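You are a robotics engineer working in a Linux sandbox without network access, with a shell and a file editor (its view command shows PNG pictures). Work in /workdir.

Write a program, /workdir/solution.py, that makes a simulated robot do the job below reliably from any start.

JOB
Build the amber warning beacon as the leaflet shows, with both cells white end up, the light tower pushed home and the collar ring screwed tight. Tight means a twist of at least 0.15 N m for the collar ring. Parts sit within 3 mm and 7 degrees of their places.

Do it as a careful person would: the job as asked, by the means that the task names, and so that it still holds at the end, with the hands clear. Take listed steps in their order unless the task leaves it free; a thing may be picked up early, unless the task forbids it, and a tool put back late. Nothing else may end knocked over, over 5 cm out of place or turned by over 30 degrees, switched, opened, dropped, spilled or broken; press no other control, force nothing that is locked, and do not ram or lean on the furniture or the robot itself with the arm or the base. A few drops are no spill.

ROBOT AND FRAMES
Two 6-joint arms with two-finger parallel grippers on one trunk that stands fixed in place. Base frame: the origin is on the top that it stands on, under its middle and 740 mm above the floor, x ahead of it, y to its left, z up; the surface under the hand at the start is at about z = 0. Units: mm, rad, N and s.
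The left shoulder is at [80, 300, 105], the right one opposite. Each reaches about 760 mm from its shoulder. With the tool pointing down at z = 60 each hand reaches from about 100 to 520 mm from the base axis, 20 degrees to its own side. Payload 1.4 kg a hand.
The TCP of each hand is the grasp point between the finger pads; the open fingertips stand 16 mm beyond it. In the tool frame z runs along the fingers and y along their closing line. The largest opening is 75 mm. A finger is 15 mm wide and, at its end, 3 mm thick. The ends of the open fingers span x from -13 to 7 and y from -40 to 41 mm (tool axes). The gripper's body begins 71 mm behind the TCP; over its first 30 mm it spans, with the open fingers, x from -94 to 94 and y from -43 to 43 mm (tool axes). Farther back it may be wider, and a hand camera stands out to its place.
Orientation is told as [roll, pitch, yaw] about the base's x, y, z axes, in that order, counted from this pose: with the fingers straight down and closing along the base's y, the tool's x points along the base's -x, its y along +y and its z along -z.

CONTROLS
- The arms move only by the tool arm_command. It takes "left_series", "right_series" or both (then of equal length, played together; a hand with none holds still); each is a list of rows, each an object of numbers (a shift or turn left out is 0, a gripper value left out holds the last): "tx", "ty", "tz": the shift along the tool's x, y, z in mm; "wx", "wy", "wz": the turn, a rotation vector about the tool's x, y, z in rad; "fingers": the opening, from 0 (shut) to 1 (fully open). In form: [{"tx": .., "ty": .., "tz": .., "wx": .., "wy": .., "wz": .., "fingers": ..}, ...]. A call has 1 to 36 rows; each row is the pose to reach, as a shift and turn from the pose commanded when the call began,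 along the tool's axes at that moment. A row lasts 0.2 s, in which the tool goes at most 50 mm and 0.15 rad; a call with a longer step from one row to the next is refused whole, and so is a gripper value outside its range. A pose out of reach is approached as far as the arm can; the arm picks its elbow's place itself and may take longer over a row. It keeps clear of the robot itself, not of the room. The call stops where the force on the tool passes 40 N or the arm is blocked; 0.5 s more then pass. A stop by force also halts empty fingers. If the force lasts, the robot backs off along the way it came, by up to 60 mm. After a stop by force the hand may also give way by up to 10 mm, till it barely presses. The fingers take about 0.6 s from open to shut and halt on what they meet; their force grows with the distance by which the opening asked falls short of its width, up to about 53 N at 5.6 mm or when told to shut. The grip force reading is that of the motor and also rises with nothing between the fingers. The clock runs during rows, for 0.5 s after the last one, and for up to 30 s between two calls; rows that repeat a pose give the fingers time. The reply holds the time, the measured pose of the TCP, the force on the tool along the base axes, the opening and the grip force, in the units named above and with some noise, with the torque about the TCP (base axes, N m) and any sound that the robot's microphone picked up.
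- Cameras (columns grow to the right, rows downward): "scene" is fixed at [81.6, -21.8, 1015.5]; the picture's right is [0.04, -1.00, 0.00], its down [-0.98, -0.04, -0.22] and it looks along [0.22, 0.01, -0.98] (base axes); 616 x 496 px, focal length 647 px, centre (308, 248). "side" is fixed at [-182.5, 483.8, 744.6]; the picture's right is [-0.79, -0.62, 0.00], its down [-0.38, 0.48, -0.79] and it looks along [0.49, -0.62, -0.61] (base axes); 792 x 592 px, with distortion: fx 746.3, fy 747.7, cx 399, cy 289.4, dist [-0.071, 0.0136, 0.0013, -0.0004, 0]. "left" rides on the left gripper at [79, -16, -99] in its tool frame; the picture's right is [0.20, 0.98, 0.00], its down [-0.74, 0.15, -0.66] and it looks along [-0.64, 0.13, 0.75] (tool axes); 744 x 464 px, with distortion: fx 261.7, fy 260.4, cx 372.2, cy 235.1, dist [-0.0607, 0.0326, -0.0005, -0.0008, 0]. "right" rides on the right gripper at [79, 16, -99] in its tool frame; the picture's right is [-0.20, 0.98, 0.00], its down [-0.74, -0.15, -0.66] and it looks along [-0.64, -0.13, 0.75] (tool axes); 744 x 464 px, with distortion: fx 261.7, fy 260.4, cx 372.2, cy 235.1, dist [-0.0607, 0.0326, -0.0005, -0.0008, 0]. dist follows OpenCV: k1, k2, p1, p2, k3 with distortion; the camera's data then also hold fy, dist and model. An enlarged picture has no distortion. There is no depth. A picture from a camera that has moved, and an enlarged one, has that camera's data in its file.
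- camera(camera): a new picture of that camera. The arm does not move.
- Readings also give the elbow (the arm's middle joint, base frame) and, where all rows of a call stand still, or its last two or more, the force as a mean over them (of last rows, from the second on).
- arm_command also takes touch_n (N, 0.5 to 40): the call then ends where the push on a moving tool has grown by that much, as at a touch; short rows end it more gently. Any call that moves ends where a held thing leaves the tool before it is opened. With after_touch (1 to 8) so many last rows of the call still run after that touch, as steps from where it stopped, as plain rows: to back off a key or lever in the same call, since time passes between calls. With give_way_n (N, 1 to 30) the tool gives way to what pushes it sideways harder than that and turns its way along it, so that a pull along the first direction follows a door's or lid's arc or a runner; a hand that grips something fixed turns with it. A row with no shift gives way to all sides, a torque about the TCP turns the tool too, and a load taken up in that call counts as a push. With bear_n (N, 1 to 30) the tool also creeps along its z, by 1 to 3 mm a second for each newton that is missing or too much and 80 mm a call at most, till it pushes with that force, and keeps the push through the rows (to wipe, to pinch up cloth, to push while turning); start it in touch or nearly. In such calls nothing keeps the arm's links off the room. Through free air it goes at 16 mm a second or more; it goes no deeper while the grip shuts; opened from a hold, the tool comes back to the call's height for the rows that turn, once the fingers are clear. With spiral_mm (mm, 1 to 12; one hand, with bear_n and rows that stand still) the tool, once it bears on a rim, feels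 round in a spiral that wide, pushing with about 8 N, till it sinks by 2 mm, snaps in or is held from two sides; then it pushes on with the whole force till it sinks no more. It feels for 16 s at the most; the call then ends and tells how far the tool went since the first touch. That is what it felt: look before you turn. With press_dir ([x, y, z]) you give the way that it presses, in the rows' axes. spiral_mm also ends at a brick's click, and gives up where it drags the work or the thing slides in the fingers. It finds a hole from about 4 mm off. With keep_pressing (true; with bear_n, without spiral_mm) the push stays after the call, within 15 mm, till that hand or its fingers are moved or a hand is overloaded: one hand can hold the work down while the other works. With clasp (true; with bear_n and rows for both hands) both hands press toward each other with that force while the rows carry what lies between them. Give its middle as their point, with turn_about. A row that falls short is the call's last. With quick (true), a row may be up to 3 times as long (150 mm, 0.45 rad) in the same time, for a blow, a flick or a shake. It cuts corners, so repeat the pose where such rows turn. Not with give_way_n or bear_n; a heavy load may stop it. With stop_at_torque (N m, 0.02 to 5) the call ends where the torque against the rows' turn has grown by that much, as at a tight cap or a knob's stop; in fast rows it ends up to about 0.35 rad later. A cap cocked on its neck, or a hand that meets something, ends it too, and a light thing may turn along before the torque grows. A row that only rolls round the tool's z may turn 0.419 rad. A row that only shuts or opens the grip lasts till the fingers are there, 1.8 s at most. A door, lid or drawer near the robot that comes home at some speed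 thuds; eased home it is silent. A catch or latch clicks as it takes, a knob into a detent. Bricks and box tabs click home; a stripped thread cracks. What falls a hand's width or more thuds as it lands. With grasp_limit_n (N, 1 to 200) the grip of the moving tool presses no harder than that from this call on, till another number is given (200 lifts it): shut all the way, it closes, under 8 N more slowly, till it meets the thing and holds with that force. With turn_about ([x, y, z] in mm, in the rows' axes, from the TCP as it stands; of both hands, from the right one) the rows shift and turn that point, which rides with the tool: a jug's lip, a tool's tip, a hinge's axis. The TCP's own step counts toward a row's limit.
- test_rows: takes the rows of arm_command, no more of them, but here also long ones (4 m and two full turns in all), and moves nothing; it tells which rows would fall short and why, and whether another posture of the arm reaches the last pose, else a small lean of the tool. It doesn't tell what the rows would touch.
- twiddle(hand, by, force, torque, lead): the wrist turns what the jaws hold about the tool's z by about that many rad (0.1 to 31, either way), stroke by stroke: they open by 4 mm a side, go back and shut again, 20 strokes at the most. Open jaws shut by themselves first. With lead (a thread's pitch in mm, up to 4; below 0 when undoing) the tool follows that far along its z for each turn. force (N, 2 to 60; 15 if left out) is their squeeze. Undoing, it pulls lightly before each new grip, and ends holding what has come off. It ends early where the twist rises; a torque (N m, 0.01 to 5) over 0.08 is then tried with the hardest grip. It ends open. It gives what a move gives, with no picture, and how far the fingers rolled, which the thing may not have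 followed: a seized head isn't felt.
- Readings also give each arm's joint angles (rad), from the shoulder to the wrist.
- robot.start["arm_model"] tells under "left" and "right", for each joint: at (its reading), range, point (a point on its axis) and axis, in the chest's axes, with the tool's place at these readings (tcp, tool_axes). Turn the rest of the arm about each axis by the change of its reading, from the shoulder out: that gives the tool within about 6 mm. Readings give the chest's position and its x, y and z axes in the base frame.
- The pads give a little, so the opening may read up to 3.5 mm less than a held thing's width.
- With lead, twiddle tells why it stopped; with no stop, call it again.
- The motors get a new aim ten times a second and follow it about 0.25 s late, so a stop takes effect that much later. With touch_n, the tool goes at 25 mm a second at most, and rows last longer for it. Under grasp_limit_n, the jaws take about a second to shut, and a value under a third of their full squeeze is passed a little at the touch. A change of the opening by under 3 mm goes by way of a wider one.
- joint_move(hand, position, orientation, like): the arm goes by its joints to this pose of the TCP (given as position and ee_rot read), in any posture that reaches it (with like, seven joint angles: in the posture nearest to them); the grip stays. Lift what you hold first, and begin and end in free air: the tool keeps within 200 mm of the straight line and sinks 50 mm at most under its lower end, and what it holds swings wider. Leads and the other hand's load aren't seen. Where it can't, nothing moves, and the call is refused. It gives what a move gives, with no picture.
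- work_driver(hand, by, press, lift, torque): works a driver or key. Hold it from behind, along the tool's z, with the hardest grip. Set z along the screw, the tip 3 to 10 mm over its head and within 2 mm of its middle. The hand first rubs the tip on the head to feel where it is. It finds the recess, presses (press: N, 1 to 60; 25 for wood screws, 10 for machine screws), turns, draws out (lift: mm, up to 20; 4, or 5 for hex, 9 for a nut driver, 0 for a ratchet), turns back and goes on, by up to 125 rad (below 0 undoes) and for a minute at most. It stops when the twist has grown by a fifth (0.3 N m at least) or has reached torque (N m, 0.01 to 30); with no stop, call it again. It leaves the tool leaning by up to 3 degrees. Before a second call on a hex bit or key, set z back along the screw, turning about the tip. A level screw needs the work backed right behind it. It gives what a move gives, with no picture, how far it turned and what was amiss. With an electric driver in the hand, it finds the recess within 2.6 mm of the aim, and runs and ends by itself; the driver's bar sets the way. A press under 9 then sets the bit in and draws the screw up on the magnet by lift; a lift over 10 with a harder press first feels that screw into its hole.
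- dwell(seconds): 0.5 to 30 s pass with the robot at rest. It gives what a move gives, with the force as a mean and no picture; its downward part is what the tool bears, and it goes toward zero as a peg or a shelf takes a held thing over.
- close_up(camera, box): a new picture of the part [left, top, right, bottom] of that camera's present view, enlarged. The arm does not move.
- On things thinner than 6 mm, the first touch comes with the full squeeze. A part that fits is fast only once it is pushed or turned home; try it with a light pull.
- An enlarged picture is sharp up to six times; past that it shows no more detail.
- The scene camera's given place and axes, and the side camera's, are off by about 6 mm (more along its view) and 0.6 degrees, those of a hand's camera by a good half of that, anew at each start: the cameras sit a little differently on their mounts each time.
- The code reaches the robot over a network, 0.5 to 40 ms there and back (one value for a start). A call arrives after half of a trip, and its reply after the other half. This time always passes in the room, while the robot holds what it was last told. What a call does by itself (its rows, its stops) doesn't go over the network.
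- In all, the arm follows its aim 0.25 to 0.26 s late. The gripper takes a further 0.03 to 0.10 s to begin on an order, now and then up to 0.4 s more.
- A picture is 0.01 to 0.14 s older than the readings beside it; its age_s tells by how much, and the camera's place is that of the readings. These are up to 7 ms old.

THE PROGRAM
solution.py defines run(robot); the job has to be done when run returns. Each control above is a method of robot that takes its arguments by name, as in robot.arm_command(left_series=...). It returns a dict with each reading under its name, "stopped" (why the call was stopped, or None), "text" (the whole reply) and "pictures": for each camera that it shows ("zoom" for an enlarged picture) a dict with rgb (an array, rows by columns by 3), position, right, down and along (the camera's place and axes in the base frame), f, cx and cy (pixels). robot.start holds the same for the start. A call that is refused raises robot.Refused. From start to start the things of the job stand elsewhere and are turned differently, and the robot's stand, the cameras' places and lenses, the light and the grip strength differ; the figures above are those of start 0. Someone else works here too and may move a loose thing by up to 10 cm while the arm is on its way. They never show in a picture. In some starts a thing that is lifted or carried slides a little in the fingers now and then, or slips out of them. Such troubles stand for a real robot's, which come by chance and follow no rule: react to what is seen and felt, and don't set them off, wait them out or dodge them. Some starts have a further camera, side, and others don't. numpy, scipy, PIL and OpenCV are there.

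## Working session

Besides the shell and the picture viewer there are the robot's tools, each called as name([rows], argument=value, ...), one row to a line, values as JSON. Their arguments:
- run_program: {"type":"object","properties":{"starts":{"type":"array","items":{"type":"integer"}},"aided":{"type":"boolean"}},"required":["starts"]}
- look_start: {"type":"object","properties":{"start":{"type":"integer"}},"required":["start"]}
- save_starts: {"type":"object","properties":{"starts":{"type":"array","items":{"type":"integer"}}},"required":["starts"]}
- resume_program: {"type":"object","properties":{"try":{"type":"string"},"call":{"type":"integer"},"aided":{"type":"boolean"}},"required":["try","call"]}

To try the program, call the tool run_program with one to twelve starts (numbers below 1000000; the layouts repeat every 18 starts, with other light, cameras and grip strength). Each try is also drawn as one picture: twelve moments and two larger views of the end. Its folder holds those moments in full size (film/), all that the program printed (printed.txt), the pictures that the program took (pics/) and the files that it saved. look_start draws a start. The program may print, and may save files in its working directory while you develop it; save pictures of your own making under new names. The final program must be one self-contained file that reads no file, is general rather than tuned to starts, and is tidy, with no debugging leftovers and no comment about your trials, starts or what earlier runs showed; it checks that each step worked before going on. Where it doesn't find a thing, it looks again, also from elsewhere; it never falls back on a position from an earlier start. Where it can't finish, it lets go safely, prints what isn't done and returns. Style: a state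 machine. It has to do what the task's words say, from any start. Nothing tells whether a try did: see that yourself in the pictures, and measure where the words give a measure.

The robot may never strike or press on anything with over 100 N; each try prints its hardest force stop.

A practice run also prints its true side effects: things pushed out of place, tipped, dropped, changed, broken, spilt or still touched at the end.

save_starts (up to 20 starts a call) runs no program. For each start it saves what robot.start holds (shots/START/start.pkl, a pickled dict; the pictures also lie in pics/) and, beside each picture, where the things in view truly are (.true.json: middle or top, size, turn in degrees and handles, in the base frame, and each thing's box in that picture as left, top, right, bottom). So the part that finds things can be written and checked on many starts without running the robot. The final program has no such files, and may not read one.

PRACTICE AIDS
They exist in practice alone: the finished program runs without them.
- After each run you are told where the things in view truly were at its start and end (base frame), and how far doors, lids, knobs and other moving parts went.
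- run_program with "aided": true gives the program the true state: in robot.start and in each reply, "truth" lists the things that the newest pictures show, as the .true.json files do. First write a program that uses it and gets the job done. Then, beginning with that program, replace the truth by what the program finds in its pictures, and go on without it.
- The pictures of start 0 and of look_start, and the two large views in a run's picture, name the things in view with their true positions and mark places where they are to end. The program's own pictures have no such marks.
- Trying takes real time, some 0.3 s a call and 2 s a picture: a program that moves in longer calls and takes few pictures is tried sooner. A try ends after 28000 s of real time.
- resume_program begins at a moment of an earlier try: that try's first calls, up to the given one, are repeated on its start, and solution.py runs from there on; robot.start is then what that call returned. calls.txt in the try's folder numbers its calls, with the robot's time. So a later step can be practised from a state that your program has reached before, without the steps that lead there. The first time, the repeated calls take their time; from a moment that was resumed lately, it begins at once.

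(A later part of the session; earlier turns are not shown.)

```bash
cd /workdir && cat src/70_job.py && cat exp/dev.py && cat sm.sh lg.sh
```

```text
# ---------------------------------------------------------------- the job

EASY, PATIENCE = 2.8, 6


class Job:
    """The state machine. Each state is a method that gives the next one; `decide` picks the step that is due."""

    def __init__(self, robot):
        self.hands = Hands(Link(robot))
        self.world, self.planner, self.base = self.hands.world, self.hands.planner, self.hands.base
        self.survey = Survey(self.hands.link, self.world)
        self.screwing = Screwing(self.hands, self.world.arms[0])
        self.sited = self.tight = False
        self.placed, self.setback, self.tries = None, None, 0
        self.setbacks, self.stagings = collections.Counter(), collections.Counter()

    def run(self):
        state = self.begin
        while state is not None:
            try:
                state = state()
            except Setback as setback:
                print(f"{state.__name__}: {setback}")
                stage = len(self.waiting), state.__name__
                self.setback = setback
                self.setbacks[stage] += 1
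                state = self.recover if self.setbacks[stage] < PATIENCE else self.finish

    @property
    def waiting(self):
        """The parts that are still to be fitted, in the leaflet's order."""
        return [part for part in self.world.parts if part.kind in SEAT_HEIGHTS and not part.fitted]

    @property
    def due(self):
        """The part whose turn it is; of the two cells, one that is at hand."""
        alike = [part for part in self.waiting if part.kind == self.waiting[0].kind]
        return min(alike, key=lambda part: (part.lost, part.parent is None), default=None)

    @property
    def holding(self):
        return next((arm for arm in self.world.arms if arm.held), None)

    def begin(self):
        for arm in self.world.arms:
            arm.find_fingers()
        return self.decide

    def decide(self):
        due, arm = self.due, self.holding
        if arm and not self.base.lost:
            return self.fit if arm.held is due and self.tries < 2 and not self.base.rough else self.set_aside
        if not arm and any(part.rough and not part.lost for part in self.world.parts):
            return self.measure
        if self.base.lost or (due and due.lost):
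            return self.search
        if self.placed:
            return self.check
        if due is None:
            return self.finish if self.tight else self.screw
        return self.fetch if self.sited else self.site

    def search(self):
        self.survey.locate()
        for part in (self.base, self.due):
            if part and part.lost:
                self.survey.refuted.clear()
                raise Setback(f"the {part.kind} is nowhere to be seen")
        return self.decide

    def measure(self):
        """Looks from close by at one of the things that have only been seen from afar."""
        hand = self.world.arms[0].pose[:3, 3]
        part = min((part for part in self.world.parts if part.rough and not part.lost),
                   key=lambda part: (part is not self.base, norm(part.middle - hand)))
        try:
            self.hands.inspect(part)
        except Missing:
            if part is not self.world.holder:
                self.survey.refuted.append((part.kind, part.middle))
                raise
            part.margin = 0.9 * ROUGH[0]
        return self.decide

    def site(self):
        """Sets the base where the hand can fit every part and turn the collar."""
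        plan = None if self.world.part("tower").fitted else self.planner.site([p for p in self.waiting if not p.lost])
        if plan is None or self.carry_out(plan, self.base):
            self.sited = True
        return self.decide

    def fetch(self):
        """Takes the part that is due; if it cannot go to its seat as it lies, it is laid down better first."""
        part = self.due
        cost, plan = self.planner.direct(part)
        if cost > EASY and (plan is None or self.stagings[part] < 1):
            plan = self.planner.staged(part) or plan
        if plan is None or self.stagings[part] > PATIENCE:
            self.sited = False
            raise Setback(f"no way to take the {part.kind} to its place")
        if self.carry_out(plan, part) and plan.spot is not None:
            self.stagings[part] += 1
        return self.decide

    def carry_out(self, plan, part):
        """Takes a part as planned, and lays it down if the plan says so. An arm is calibrated before its first use."""
        if not plan.arm.calibrated:
            self.hands.calibrate(plan.arm, part)
            return False
        self.tries = 0
        self.survey.refuted.clear()
        self.hands.pick(plan.arm, part, plan.grasp)
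        if plan.spot is not None:
            self.hands.put_down(plan.arm, plan.spot)
        return True

    def set_aside(self):
        arm = self.holding
        self.sited &= arm.held is not self.base
        self.hands.put_down(arm, self.planner.aside(arm, arm.held))
        return self.decide

    def fit(self):
        hands, arm = self.hands, self.holding
        part = arm.held
        self.tries += 1
        cost, seat, release = self.planner.best_seat(arm, part, inverse(bearing(part)), arm.opening, gap=0.4)
        if cost == np.inf:
            return self.set_aside
        self.placed = arm, part, seat
        hands.insert(arm, part, seat, release)
        if part.kind == "tower" and not hands.press_home(arm, part):
            raise Setback("the tower did not snap in")
        if part.kind == "collar":
            hands.set_on_thread(arm, part)
        hands.release(arm, HANDLING[part.kind].clear)
        part.ride(self.base, self.base.pose @ seat)
        if part.kind == "seal":
            hands.centre_seal(self.world.arms[0])
        else:
            hands.withdraw(arm)
        return self.check

    def check(self):
        """Looks whether the part that was put in sits in its place; if it does not, it is taken again as it is."""
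        (arm, part, seat), self.placed = self.placed, None
        base, pose = self.hands.must_see(arm, self.base, part)
        error = twist_to(base @ seat, pose)
        if norm(error[:2]) > 2.2 or abs(error[2]) > 2.5 or norm(error[3:5]) > 5 * DEG:
            part.local = inverse(base) @ pose
            raise Setback(f"the {part.kind} does not sit in its place")
        part.fitted = True
        return self.decide

    def screw(self):
        if not self.screwing.run_down():
            if self.screwing.turned > 10 * np.pi:
                raise Setback("the collar does not take the thread")
            self.screwing.height()
            return self.decide
        if self.screwing.height() > COLLAR_HOME + 2.5:
            self.screwing.back_off()
            raise Setback("the collar binds before it is home")
        return self.tighten

    def tighten(self):
        twist = self.screwing.tighten()
        self.tight = twist > TIGHT and abs(self.screwing.height() - COLLAR_HOME) < 2.5
        if twist > 2 * SNUG and not self.tight:
            raise Setback("the collar is not tight yet")
        return self.decide

    def recover(self):
        """Takes stock after a setback: what has left the hand, what has gone missing; then the hand is drawn clear."""
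        arm, missing = self.holding, getattr(self.setback, "part", None)
        if arm and not self.hands.holds(arm):
            part = arm.held
            over_seat = self.placed and norm(part.middle - self.base.middle) < 20
            pose = self.base.pose @ self.placed[2] if over_seat else part.pose
            self.hands.release(arm, HANDLING[part.kind].width + 4 - arm.opening)
            part.ride(self.base, pose)
            if not over_seat:
                part.rest(self.hands.origin, ROUGH)
                self.sited &= part is not self.base
        elif missing and not missing.fitted and not (arm and missing is arm.held):
            self.lose(missing)
        if self.placed and self.placed[1].parent is not self.base:
            self.placed = None
        for arm in self.world.arms:
            self.hands.withdraw(arm)
        return self.decide

    def lose(self, part):
        part.rest(part.pose, ROUGH)
        part.lost = True
        self.sited &= part is not self.base

    def finish(self):
        """Lays down what is still held, takes the hands away, and tells how the job stands."""
        for step in (self.set_aside, self.retreat):
            try:
                if self.holding or step == self.retreat:
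                    step()
            except Setback as setback:
                print(setback)
        undone = [f"fitting the {part.kind}" for part in self.waiting] + ["tightening the collar"] * (not self.tight)
        print("Not done: " + ", ".join(undone) if undone else "The beacon is built.")

    def retreat(self):
        for arm in self.world.arms:
            self.hands.withdraw(arm)
        arm = self.world.arms[0]
        self.world.travel(arm, max((arm.lookout(*lookout) for lookout in LOOKOUTS),
                                   key=lambda q: self.world.room(arm, q, FULL_OPENING)))


def run(robot):
    Job(robot).run()
# ---- practice hooks
import os, pickle, time, sys, traceback
from PIL import Image
np.set_printoptions(precision=2, suppress=True, linewidth=220)
LOG = open('log.txt', 'w'); DEV = dict(n=0, calls=0, t=0.0, views=[], link=None, rec=[])
os.makedirs('my', exist_ok=True)
def log(*a): print('[%d %.0fs]' % (DEV['calls'], DEV['t']), *a, file=LOG, flush=True)
def tw(t): return '%s %s' % (np.asarray(t[:3]).round(2), (np.asarray(t[3:]) / DEG).round(1))
def ps(p): return '%s yaw %.1f tilt %.1f' % (p[:3, 3].round(1), yaw_of(p) / DEG, tilt_of(p) / DEG)
class Counting:
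    def __init__(s, robot): s.robot = robot; s.start = robot.start; s.Refused = robot.Refused
    def __getattr__(s, name):
        f = getattr(s.robot, name)
        def call(**k):
            r = f(**k); DEV['calls'] += 1; DEV['t'] = r.get('time_s', DEV['t'])
            if 'truth' in r: DEV['truth'] = r['truth']
            if name not in ('camera', 'close_up'):
                side = k.get('hand') or ('left' if 'left_series' in k else 'right')
                extra = {a: b for a, b in k.items() if not a.endswith('series')}
                txt = [l for l in r['text'].split('\n') if l and not l.startswith(('left_', 'right_', 'chest', 'time_s', 'truth')) and 'joints allow' not in l]
                log('  ', name[:3], side[0], len(k.get(side + '_series', [])), extra or '', 'F', r[side + '_force'], 'T', r[side + '_torque'], 'w', r[side + '_width'], r[side + '_gripper_force'], r['stopped'] or '', ' | '.join(txt)[:400])
            return r
        return call
def overlay(view, items, text):
    im = (255 * (view.rgb / 255) ** 0.7).astype(np.uint8).copy()
    for shape, pose, screens in items:
        view.screens = screens; t = Trace(view, shape, pose)
        if not len(t.chosen): continue
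        sc = view.scale(pose[:3, 3]); g, s = find_edges(view, t, max(.3 * sc, 2))
        for p, gg, ss in zip(t.pixels, g, s):
            ok = abs(gg) < max(.22 * sc, 1.2) and ss > .12
            cv2.circle(im, tuple(int(round(v * 16)) for v in p), 18, (0, 255, 0) if ok else (255, 0, 255), -1, cv2.LINE_AA, 4)
    cv2.putText(im, text, (4, im.shape[0] - 8), 0, .5, (255, 255, 0), 1, cv2.LINE_AA)
    return im
_find = find
def find(view, shape, pose, doubt):
    r = _find(view, shape, pose, doubt); kind = next((k for k, v in SHAPES.items() if v is shape), '?')
    DEV['views'].append((view, shape, r, list(view.screens), kind, pose, doubt))
    return r
_look = Hands.look
def look(self, arm, *parts, **k):
    DEV['views'] = []; q = arm.joints; tool = arm.pose; out = _look(self, arm, *parts, **k); V = DEV['views']
    name = '%03d_%s' % (DEV['calls'], '_'.join(p.kind for p in parts)); view = V[0][0]
    Image.fromarray(overlay(view, [(v[1], v[2].pose, v[3]) for v in V], name + ' ' + ' '.join('%.2f' % v[2].quality for v in V))).save('my/%s.jpg' % name, quality=85)
    DEV['rec'].append(dict(name=name, side=arm.side, q=q, tool=tool, opening=arm.opening, camera=view.pose, focal=view.focal, centre=view.centre, held=arm.held and arm.held.kind,
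                           fits=[dict(kind=v[4], pose=v[2].pose, quality=v[2].quality, expected=v[5], doubt=v[6]) for v in V], world=[(p.kind, p.pose, p.fitted) for p in self.world.parts]))
    for v in V: log('look', v[4], 'q %.2f n %d' % (v[2].quality, v[2].count), 'moved', tw(twist_to(v[5], v[2].pose)), 'sd', np.sqrt(np.diag(v[6]))[:3].round(1), '->', ps(v[2].pose))
    return out
Hands.look = look
def wrap(cls, name, show=None):
    f = getattr(cls, name)
    def g(self, *a, **k):
        log(name.upper(), *[getattr(x, 'kind', None) or getattr(x, 'side', None) or (x if isinstance(x, (int, float, str)) else '') for x in a])
        t0 = time.process_time(); r = f(self, *a, **k)
        if show: log(name, '=>', show(self, r), 'cpu %.1f' % (time.process_time() - t0))
        return r
    setattr(cls, name, g)
def dump(obj, tag):
    class P(pickle.Pickler):
        def persistent_id(s, o):
            if o is obj.hands.link: return ('link',)
            if isinstance(o, type) and o.__name__ in globals() and globals()[o.__name__] is o: return ('cls', o.__name__)
            if isinstance(o, Shape):
                for k, v in SHAPES.items():
                    if v is o: return ('shape', k)
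    obj.saved_reply = {k: v for k, v in obj.hands.link.reply.items() if k != 'pictures'}
    keep = obj.survey.views, obj.survey.finds, obj.setback; obj.survey.views, obj.survey.finds, obj.setback = [], [], None
    with open('state_%d.pkl' % DEV['calls'], 'wb') as f: P(f).dump(obj)
    obj.survey.views, obj.survey.finds, obj.setback = keep
    log('STATE', DEV['calls'], tag)
def undump(path, link):
    class U(pickle.Unpickler):
        def persistent_load(s, i): return link if i[0] == 'link' else globals()[i[1]] if i[0] == 'cls' else SHAPES[i[1]]
    DEV['calls'] = int(path.split('_')[-1][:-4])
    return U(open(path, 'rb')).load()
def shot(link, tag, P=None, half=40, cams=('side', 'scene')):
    for cam in cams:
        pic = link.camera(cam)
        if P is not None:
            v = View(pic); u = v.project(np.array(P, float)); h = max(half * v.scale(np.array(P, float)), v.size[1] / 12); w = h * v.size[0] / v.size[1]
            pic = link.close_up(cam, [u[0] - w, u[1] - h, u[0] + w, u[1] + h])
        Image.fromarray(pic['rgb']).save('my/%03d_%s_%s.png' % (DEV['calls'], tag, cam))
for n in ('pick', 'insert', 'align', 'put_down', 'inspect', 'calibrate', 'centre_seal', 'straddle'): wrap(Hands, n)
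wrap(Hands, 'press_home', lambda s, r: r)
wrap(Arm, 'find_fingers', lambda s, r: r)
def showplan(p): return p and (p.arm.side, p.grasp.family, p.release, p.spot is not None and ps(p.spot))
wrap(Planner, 'direct', lambda s, r: (round(r[0], 2), showplan(r[1]))); wrap(Planner, 'staged', lambda s, r: showplan(r)); wrap(Planner, 'site', lambda s, r: showplan(r))
wrap(Screwing, 'height', lambda s, r: '%.1f turned %.0f' % (r, s.turned / DEG)); wrap(Screwing, 'tighten', lambda s, r: r)
_turn = Screwing.turn
def turn(self, yaws, press):
    r = _turn(self, yaws, press); log('turn %.0f press %.0f lag %.3f twist %.3f z %.1f' % (yaws[-1] / DEG, press, r, self.twist(r), self.arm.pose[2, 3])); return r
Screwing.turn = turn
_scan = Survey.scan
def scan(self, camera, wide, marked, thorough):
    t0 = time.process_time(); before = self.lost(); _scan(self, camera, wide, marked, thorough)
    if before: log('scan', camera, 'cpu %.0f' % (time.process_time() - t0), 'found', [(p.kind, *p.middle[:2].round().astype(int).tolist(), max([round(float(f[0]), 2) for f in self.finds if f[1] == p.kind and norm(middle_of(p.shape, f[2]) - p.middle) < 5], default=0)) for p in before if not p.lost], 'lost', [p.kind for p in self.world.parts if p.lost])
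Survey.scan = scan
def state(name):
    f = getattr(Job, name)
    def g(self):
        if name in ('site', 'fetch', 'fit', 'screw', 'tighten', 'search', 'check'): dump(self, name)
        log('==', name.upper(), self.due and self.due.kind)
        try: return f(self)
        except Setback as e: log('!! SETBACK', name, e, '|', ' < '.join('%s:%d' % (fr.name, fr.lineno) for fr in traceback.extract_tb(e.__traceback__)[::-1][:4])); raise
    g.__name__ = name; setattr(Job, name, g)
for n in ('search', 'measure', 'site', 'fetch', 'set_aside', 'fit', 'check', 'screw', 'tighten', 'recover', 'finish'): state(n)
RESUME = None
def run(robot):
    try:
        if RESUME:
            job = undump(RESUME, Link(Counting(robot))); job.begin = job.decide
            job.hands.link.reply = {**job.saved_reply, **job.hands.link.reply}
        else: job = Job(Counting(robot))
        job.run()
    except Exception: log(traceback.format_exc()); print(traceback.format_exc()[-600:])
    pickle.dump(DEV['rec'], open('rec.pkl', 'wb')); log('END cpu %.0f' % time.process_time())
#!/bin/bash
# sm.sh run: setbacks and ends of all starts of a run
for d in $(ls -d runs/$1_start* | sort -t t -k3 -n); do k=${d##*start}; echo "--- $k (layout $((k%18))) $(tail -1 $d/log.txt | cut -c1-60) $(grep -o 'tighten => .\{5\}' $d/log.txt | tail -1) $(tail -1 $d/printed.txt | cut -c1-70)"; grep 'SETBACK\|Error' $d/log.txt | sed 's/!! SETBACK//; s/ < g:[0-9]*//g' | cut -c1-${2:-150} | head -${3:-8}; done
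#!/bin/bash
# lg.sh run start: the log without looks and arm calls
grep -v 'look \|  arm [rl]\|STATE\|ALIGN\|\] turn \|STRADDLE\|\] HEIGHT\|\] DIRECT\|\] PICK\|\] INSERT\|\] INSPECT\|== MEASURE' runs/$1_start$2/log.txt | cut -c1-220
```

```bash
cd /workdir && cat src/60_skills.py
```

```text
# ---------------------------------------------------------------- looking, taking and putting

MIN_QUALITY, RECOGNISED, GOOD = 0.45, 0.55, 0.66
PINCH = 2.35
GIVE = 0.23
GRIP_DOUBT = np.array([0.5, 0.3, 0.5, 0.015, 0.03, 0.015])
SLIP_DOUBT = np.array([2.5, 0.6, 2.5, 0.03, 0.12, 0.03])
SEAT_DOUBT = np.array([1.0, 1.0, 2.0, 0.04, 0.04, 0.04])
ASKEW = np.array([4.0, 4.0, 4.0, 0.14, 0.14, 0.14])


def turned_doubt(spread, pose):
    """The covariance, in base axes, of deviations that are given along the axes of a pose."""
    axes = np.kron(np.eye(2), pose[:3, :3])
    return (axes * spread ** 2) @ axes.T


def find_askew(view, shape, result):
    """Tries whether a thing that fits poorly has tilted; gives the better fit."""
    if result.quality >= GOOD:
        return result
    tilted = find(view, shape, result.pose, np.diag(ASKEW ** 2))
    return tilted if tilted.quality > max(result.quality + 0.15, RECOGNISED) else result


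class Hands:
    """The skills that the job is made of."""

    def __init__(self, link):
        self.link = link
        self.arms = [Arm(link, "right"), Arm(link, "left")]
        self.world, self.calibration = World(self.arms), Calibration(self.arms)
        self.planner, self.base = Planner(self.world), self.world.base
        self.grip, self.width, self.origin = None, None, None

    def look(self, arm, *parts, astray=0.0):
        """Measures parts in one enlarged picture; `astray` allows for their having moved by so many mm.
        Gives their poses as they are seen from the hand, and None for a part that is not seen."""
        extra = np.diag((astray * np.array([1, 1, 0.2, 0.002, 0.002, 0.03]) / 3) ** 2)
        doubts = {part: self.doubt(arm, part) + extra for part in parts}
        pad = 2 + 3 * np.sqrt(max(max(doubt[0, 0], doubt[1, 1]) for doubt in doubts.values()))
        view, tool = arm.snap(np.vstack([part.points for part in parts]), pad), arm.pose
        fingers, results = (Shape([], [Fingers(arm.opening, 1.2)]), tool), {}
        for part, doubt in doubts.items():
            view.screens = [fingers] + [(other.shape, other.pose) for other in self.world.parts if other is not part
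                                        and other.margin < 5 and norm(other.middle - part.middle) < 100]
            expected = results[part.parent].pose @ part.local if part.parent in results else part.pose
            result = self.recognise(view, part, doubt) if part.rough else find(view, part.shape, expected, doubt)
            if part.parent or part.soft:
                level, result = result, find_askew(view, part.shape, result)
                if result is not level and not part.parent:
                    part.rest(result.pose, ASKEW)
            if result.quality >= (RECOGNISED if part.rough else MIN_QUALITY):
                results[part] = result
        seen = {part: inverse(tool) @ result.pose for part, result in results.items()}
        for part, result in results.items():
            result.pose = arm.pose @ seen[part]
            if part is arm.held:
                seen[part] = self.update_grip(arm, result)
            elif part.mark is not None:
                shift = (result.pose - part.pose)[:2, 3]
                if shift @ np.linalg.solve((doubts[part] - extra)[:2, :2], shift) > 9:
                    part.rest(levelled(part.mark.guess, result.pose), NUDGED)
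                self.calibration.add(arm, part.mark, result)
                part.margin = 0.0
        return [arm.pose @ seen[part] if part in seen else None for part in parts]

    def recognise(self, view, part, doubt):
        """Finds out how a part rests that only the fixed cameras have seen."""
        place = part.middle
        poses = [posed(part.shape, posture, place, yaw_of(part.pose @ inverse(posture))) for posture in POSTURES[part.kind]]
        results = [find(view, part.shape, pose, doubt) for pose in poses]
        best = np.argmax([result.quality - 0.03 * rank for rank, result in enumerate(results)])
        result, pose = results[best], poses[best]
        pose = levelled(pose, result.pose)
        part.rest(shifted(pose, place - middle_of(part.shape, pose)), part.mark.spread)
        return result

    def doubt(self, arm, part):
        if part.mark is not None:
            return self.calibration.doubt(arm, part.mark)
        return turned_doubt(SLIP_DOUBT, arm.pose) if part is arm.held else np.diag(SEAT_DOUBT ** 2)

    def update_grip(self, arm, result):
        """Weighs a sighting of the held part against how it was taken. A part that has slid is taken as seen, and
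        so is one that is held too lightly to stay put."""
        tool = arm.pose
        prior, noise = turned_doubt(GRIP_DOUBT, tool), fit_noise(result, arm.camera[:3, 3])
        change = twist_to(tool @ self.grip, result.pose)
        weighed = np.linalg.solve(prior + noise, change)
        if change @ weighed > 20 or arm.held.soft:
            self.grip = arm.held.local = inverse(tool) @ result.pose
        else:
            arm.held.local = inverse(tool) @ nudged(tool @ self.grip, prior @ weighed)
        return arm.held.local

    def must_see(self, arm, *parts):
        poses = self.look(arm, *parts)
        if any(pose is None for pose in poses):
            poses = self.look(arm, *parts, astray=15)
        for part, pose in zip(parts, poses):
            if pose is None:
                raise Missing(part)
        return poses

    def inspect(self, part):
        """Looks at a part from close by, with an arm that is calibrated if one can get there."""
        for arm in sorted(self.arms, key=lambda arm: not arm.calibrated):
            tools = list(itertools.islice(self.planner.viewpoints(arm, part), 0, 6, 4))
            for tool in tools:
                self.world.travel(arm, tool, FULL_OPENING)
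                if self.look(arm, part)[0] is not None:
                    return None if arm.calibrated else self.calibrate(arm, part)
            if tools:
                break
        raise Missing(part)

    def calibrate(self, arm, part):
        """Looks at a part from several sides."""
        for yaw in (-0.9, 0.9, 0.0):
            tool = next(self.planner.viewpoints(arm, part, [yaw]), None)
            if tool is not None:
                self.world.travel(arm, tool, FULL_OPENING)
                self.must_see(arm, part)
        arm.calibrated = True

    def pick(self, arm, part, grasp):
        self.world.travel(arm, shifted(part.pose @ grasp.local, UP * grasp.rise), grasp.opening)
        arm.open_to(grasp.opening)
        pose, = self.must_see(arm, part)
        if norm(twist_to(arm.pose, shifted(pose @ grasp.local, UP * grasp.rise))[:3]) > 1.5:
            arm.glide(shifted(pose @ grasp.local, UP * grasp.rise), tolerance=2.0)
        arm.glide(shifted(pose @ grasp.local, UP * 4))
        pose, = self.must_see(arm, part)
        arm.glide(pose @ grasp.local, step=3, tolerance=0.8)
        pose, = self.must_see(arm, part)
        if part.mark is not None:
            pose = nudged(pose, 0.5 * twist_to(pose, part.pose))
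        if part.soft:
            self.pinch(arm, grasp.width)
        else:
            self.close(arm, grasp.width, HANDLING[part.kind].force)
        if not -5 < arm.opening - grasp.width < 2.5:
            arm.open_to(grasp.opening)
            raise Setback(f"the fingers did not close on the {part.kind}")
        part.ride(arm, pose)
        part.local[:3, 3] -= [0, apply(part.local, grasp.local[:3, 3])[1], 0]
        arm.held, self.grip, self.width, self.origin = part, part.local, arm.opening, pose
        if part.soft:
            arm.rise(40, step=45)
        else:
            arm.glide(shifted(arm.pose, UP * grasp.rise), step=8)
        self.must_see(arm, part)

    def close(self, arm, width, force):
        """Closes the fingers on something this wide."""
        arm.stay(2, width + 4.5)
        arm.stay(1, 0, grasp_limit_n=force)

    def pinch(self, arm, width):
        """Closes the fingers anew until they barely press. The seal ring springs out of a firmer grip as it leaves
        its boss."""
        opening = width - 0.7
        for attempt in range(24):
            arm.stay(2, width + 4.5)
            arm.stay(1, opening)
            arm.stay(2)
            if abs(arm.grip_force - PINCH) < 0.7 + 0.03 * attempt:
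                return
            opening += np.clip((arm.grip_force - PINCH) / 14, -0.14, 0.3)

    def holds(self, arm):
        """Whether the part that was taken is still between the fingers."""
        if arm.held.soft:
            return self.look(arm, arm.held, astray=6)[0] is not None
        return arm.opening > self.width - 4

    def release(self, arm, spare):
        """Opens the fingers by so much; the grip is let off before its limit is lifted."""
        opening, arm.held = min(arm.opening + spare, FULL_OPENING), None
        arm.stay(2, opening)
        arm.stay(1, opening, grasp_limit_n=NO_LIMIT)
        arm.open_to(opening)

    def withdraw(self, arm):
        """Draws the hand, with what it holds, straight up until it is above everything that is close to it."""
        load = arm.held and (arm.held.shape, arm.held.local)
        hand = self.world.hand(arm, arm.joints, arm.opening, load)
        near = [part for part in self.world.parts if not carried_by(part, [arm]) and not part.lost
                and norm(part.middle[:2] - arm.pose[:2, 3]) < 50]
        height = max([part.points[:, 2].max() for part in near], default=20) + 12 - lowest(hand)
        if height > 0:
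            arm.rise(height)

    def put_down(self, arm, spot):
        part = arm.held
        self.world.travel(arm, shifted(spot @ inverse(part.local), UP * 25))
        self.look(arm, part)
        arm.glide(shifted(spot @ inverse(part.local), UP * 4))
        arm.glide(shifted(spot @ inverse(part.local), -UP * 0.5), step=2)
        self.release(arm, min(HANDLING[part.kind].spare, 12))
        part.rest(spot, NUDGED * [2, 2, 1, 1, 1, 2])
        self.withdraw(arm)
        self.must_see(arm, part)

    def target(self, arm, part, seat):
        """Looks at the held part and at what it goes on, and gives its seat as seen from the hand."""
        if part.kind == "tower":
            board = self.world.part("board")
            _, pose, _ = self.must_see(arm, self.base, board, part)
            turn = np.pi * round((yaw_of(seat) - yaw_of(board.local)) / np.pi)
            return upright(apply(pose, UP * SOCKET_TOP), yaw_of(pose) + turn)
        return self.must_see(arm, self.base, part)[0] @ seat

    def align(self, arm, part, seat, height, tolerance):
        """Corrects, look by look, until the held part is right over its seat; gives that seat."""
        for _ in range(8):
            target = self.target(arm, part, seat)
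            twist = twist_to(arm.pose @ bearing(part), shifted(target, UP * height))
            lever = {"board": 14, "tower": 4}.get(part.kind, 0)
            if norm(twist[:2]) + lever * abs(twist[5]) < tolerance and abs(twist[2]) < 1.8 and norm(twist[3:5]) < 0.035:
                break
            goal = shifted(target, UP * height) @ inverse(bearing(part))
            if self.planner.strain(arm, goal, arm.opening, 0.2, skip=[part]) == np.inf:
                raise Setback(f"the {part.kind} has slid too far in the fingers")
            arm.glide(goal, step=5)
            tolerance *= 1.12
        return target

    def insert(self, arm, part, seat, release):
        """Lowers the held part, step by step and under the eye of the hand's camera, to `release` mm over its seat."""
        stops = HANDLING[part.kind].stops
        self.world.travel(arm, shifted(self.base.pose @ seat, UP * stops[0]) @ inverse(bearing(part)))
        target = self.align(arm, part, seat, stops[0], 1.5)
        for height in stops[1:]:
            arm.glide(shifted(target, UP * height) @ inverse(bearing(part)), step=5)
            target = self.align(arm, part, seat, height, 0.45 if height == stops[-1] else 0.9)
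        if part.soft:
            release = max(FINGERTIP - part.local[2, 3], 0) + 0.7
        arm.glide(shifted(target, UP * release) @ inverse(bearing(part)), step=2)
        self.unsettle()

    def unsettle(self):
        """The base has been touched, and may stand a little differently now."""
        self.base.rest(levelled(self.base.mark.guess, self.base.pose), NUDGED)
        self.base.margin = 0.0

    def press_home(self, arm, part):
        """Pushes the held part straight down, harder and harder; tells whether it was heard to snap in."""
        start, self.link.sounds = arm.pose, []

        def level():
            return frame([*start[:2, 3], arm.pose[2, 3] - 0.5], start[:3, :3])

        for force in (3, 6, 8, 10, 12, 14, 17, 20):
            arm.push(level(), force, part.pose[:3, 3])
            if self.link.sounds:
                arm.push(level(), force + 4, part.pose[:3, 3])
                break
        arm.push(shifted(level(), UP * (0.5 + GIVE * force)), 0, part.pose[:3, 3])
        return any("snap" in sound or "click" in sound for sound in self.link.sounds)

    def set_on_thread(self, arm, part):
        """Lets the held collar sink until it rests on the thread."""
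        start = arm.pose
        for _ in range(3):
            arm.push(frame([*start[:2, 3], arm.pose[2, 3] - 1.5], start[:3, :3]), 2, part.pose[:3, 3], rows=2)
        arm.push(frame([*start[:2, 3], arm.pose[2, 3] + 0.5], start[:3, :3]), 0, part.pose[:3, 3], rows=1)

    def straddle(self, arm, yaw, tips, opening):
        """Brings the open fingers down on both sides of the beacon; gives the base's pose as seen from there."""
        outward, tool = self.planner.outward(arm), arm.pose
        height, now = tool[2, 3] - FINGERTIP, outward + wrapped(yaw_of(tool @ frame(rotation=TOOL_DOWN)) - outward)
        if norm(twist_to(tool, self.planner.astride(now, height))[[0, 1, 3, 4]] * [1, 1, 50, 50]) < 6:
            arm.open_to(opening)
            yaws = np.linspace(now, yaw, int(abs(yaw - now) / (7.5 * DEG)) + 2)[1:]
            path = [arm.joints_for(self.planner.astride(between, height)) for between in yaws]
            if any(q is None for q in path) or arm.play(path):
                raise Setback(f"the {arm.side} hand could not turn about the beacon")
        else:
            top = max(part.points[:, 2].max() for part in self.world.parts if carried_by(part, [self.base]))
            self.withdraw(arm)
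            self.world.travel(arm, self.planner.astride(yaw, top + 8), opening)
            arm.open_to(opening)
        for tolerance in (None, 0.8) if arm.pose[2, 3] - FINGERTIP > tips + 10 else (0.8,):
            pose = upright(self.must_see(arm, self.base)[0][:3, 3])
            arm.glide(self.planner.astride(yaw, tips + (0 if tolerance else 8), pose), step=8, tolerance=tolerance)
        return pose

    def centre_seal(self, arm):
        """Closes the fingers lightly on the thread below the seal ring, which pushes it to the middle; twice, crosswise."""
        yaws = self.planner.stroke(arm)
        if len(yaws) < 12:
            raise Setback("no room to turn the hand about the beacon")
        for index in (max(len(yaws) // 2 - 7, 0), min(len(yaws) // 2 + 8, len(yaws) - 1)):
            self.straddle(arm, yaws[index], 41, 62)
            arm.stay(1, 0, grasp_limit_n=8)
            self.release(arm, 13)
            self.unsettle()
        arm.rise(34)


# ---------------------------------------------------------------- screwing the collar

FREE_PRESS, HARD_PRESS = 8.0, 21.0
SNUG, JAMMED, TIGHT, AMPLE = 0.09, 0.2, 0.24, 0.34
COLLAR_HOME = 35.0


class Screwing:
    """Turns the collar stroke by stroke. The hand presses down so that the mat holds the base, and the twist is
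    told by how far the soft wrist trails its aim, less what it trails while the collar runs free."""

    def __init__(self, hands, arm):
        self.hands, self.arm, self.planner = hands, arm, hands.planner
        self.collar, self.base = hands.world.part("collar"), hands.base
        self.free_lags, self.turned, self.axis = [], 0.0, None

    def height(self):
        """Measures the collar; gives the height of its foot on the base."""
        base, collar = self.hands.must_see(self.arm, self.base, self.collar)
        self.collar.local = frame(UP * (inverse(base) @ collar)[2, 3])
        return self.collar.local[2, 3]

    def take(self, yaw):
        self.axis = self.hands.straddle(self.arm, yaw, self.collar.local[2, 3] + HANDLING["collar"].tips, 71)
        self.hands.close(self.arm, HANDLING["collar"].width, NO_LIMIT)
        if abs(self.arm.opening - HANDLING["collar"].width) > 4:
            self.leave()
            raise Setback("the fingers did not close on the collar")

    def leave(self):
        """Takes the press and the twist off, and lets go."""
        arm = self.arm
        yaw, tips = yaw_of(arm.pose @ frame(rotation=TOOL_DOWN)), arm.pose[2, 3] - FINGERTIP - self.axis[2, 3]
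        q = arm.joints_for(self.planner.astride(yaw, tips + 1, self.axis))
        arm.play([arm.joints if q is None else q] * 2, adapt=False)
        self.hands.release(arm, 13.5)
        self.hands.unsettle()

    def turn(self, yaws, press):
        """Turns through these yaws; gives the twist in N m by which the wrist then trails, clockwise."""
        arm, tips = self.arm, self.arm.pose[2, 3] - FINGERTIP - self.axis[2, 3] - 0.3
        path = [arm.joints_for(self.planner.astride(yaw, tips, self.axis)) for yaw in yaws]
        if any(q is None for q in path) or arm.play([arm.straining(q, press, self.axis[:3, 3]) for q in path], adapt=False):
            self.leave()
            raise Setback("the hand was stopped while it turned the collar")
        return STIFFNESS[5] * (arm.solve(arm.command, strict=False)[5] - arm.joints[5])

    def twist(self, lag):
        return lag - (np.median(self.free_lags) if len(self.free_lags) > 3 else 0.15)

    def yaws(self):
        yaws = self.planner.stroke(self.arm)
        if len(yaws) < 12:
            raise Setback("no room to turn the hand about the beacon")
        return yaws

    def run_down(self):
        """One stroke; tells whether the collar has begun to bind."""
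        yaws, binds = self.yaws(), False
        self.take(yaws[0])
        for piece in np.array_split(yaws[1:], round(len(yaws) / 6)):
            lag = self.turn(piece, FREE_PRESS if self.turned > np.pi else FREE_PRESS / 2)
            self.turned += len(piece) * 6 * DEG
            binds = self.twist(lag) > (SNUG if self.collar.local[2, 3] < COLLAR_HOME + 1.8 else JAMMED)
            if binds:
                break
            self.free_lags.append(lag)
        self.leave()
        return binds

    def back_off(self):
        """Undoes the collar until it has dropped back to the start of the thread."""
        while self.turned > -np.pi / 2:
            yaws = self.yaws()[::-1]
            self.take(yaws[0])
            for piece in np.array_split(yaws[1:], 3):
                self.turn(piece, FREE_PRESS)
            self.leave()
            self.turned -= abs(yaws[-1] - yaws[0])
        self.turned = 0.0

    def tighten(self):
        """Turns on in small steps under a hard press; gives the twist that the collar has taken."""
        yaws, twists = self.yaws(), [0.0]
        start = yaws[max(len(yaws) // 2 - 5, 0)]
        self.take(start)
        for press in np.linspace(0, HARD_PRESS, 4)[1:]:
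            self.turn([start] * 2, press)
        for yaw in np.arange(start, max(start - 64 * DEG, yaws[-1]), -4 * DEG)[1:]:
            twists.append(self.twist(self.turn([yaw] * 2, HARD_PRESS)))
            if min(twists[-2:]) > AMPLE or sum(twist > TIGHT for twist in twists) > 4:
                break
        self.turn([yaw_of(self.arm.pose @ frame(rotation=TOOL_DOWN))] * 2, HARD_PRESS / 2)
        self.leave()
        return float(np.mean(twists[-2:]))
```

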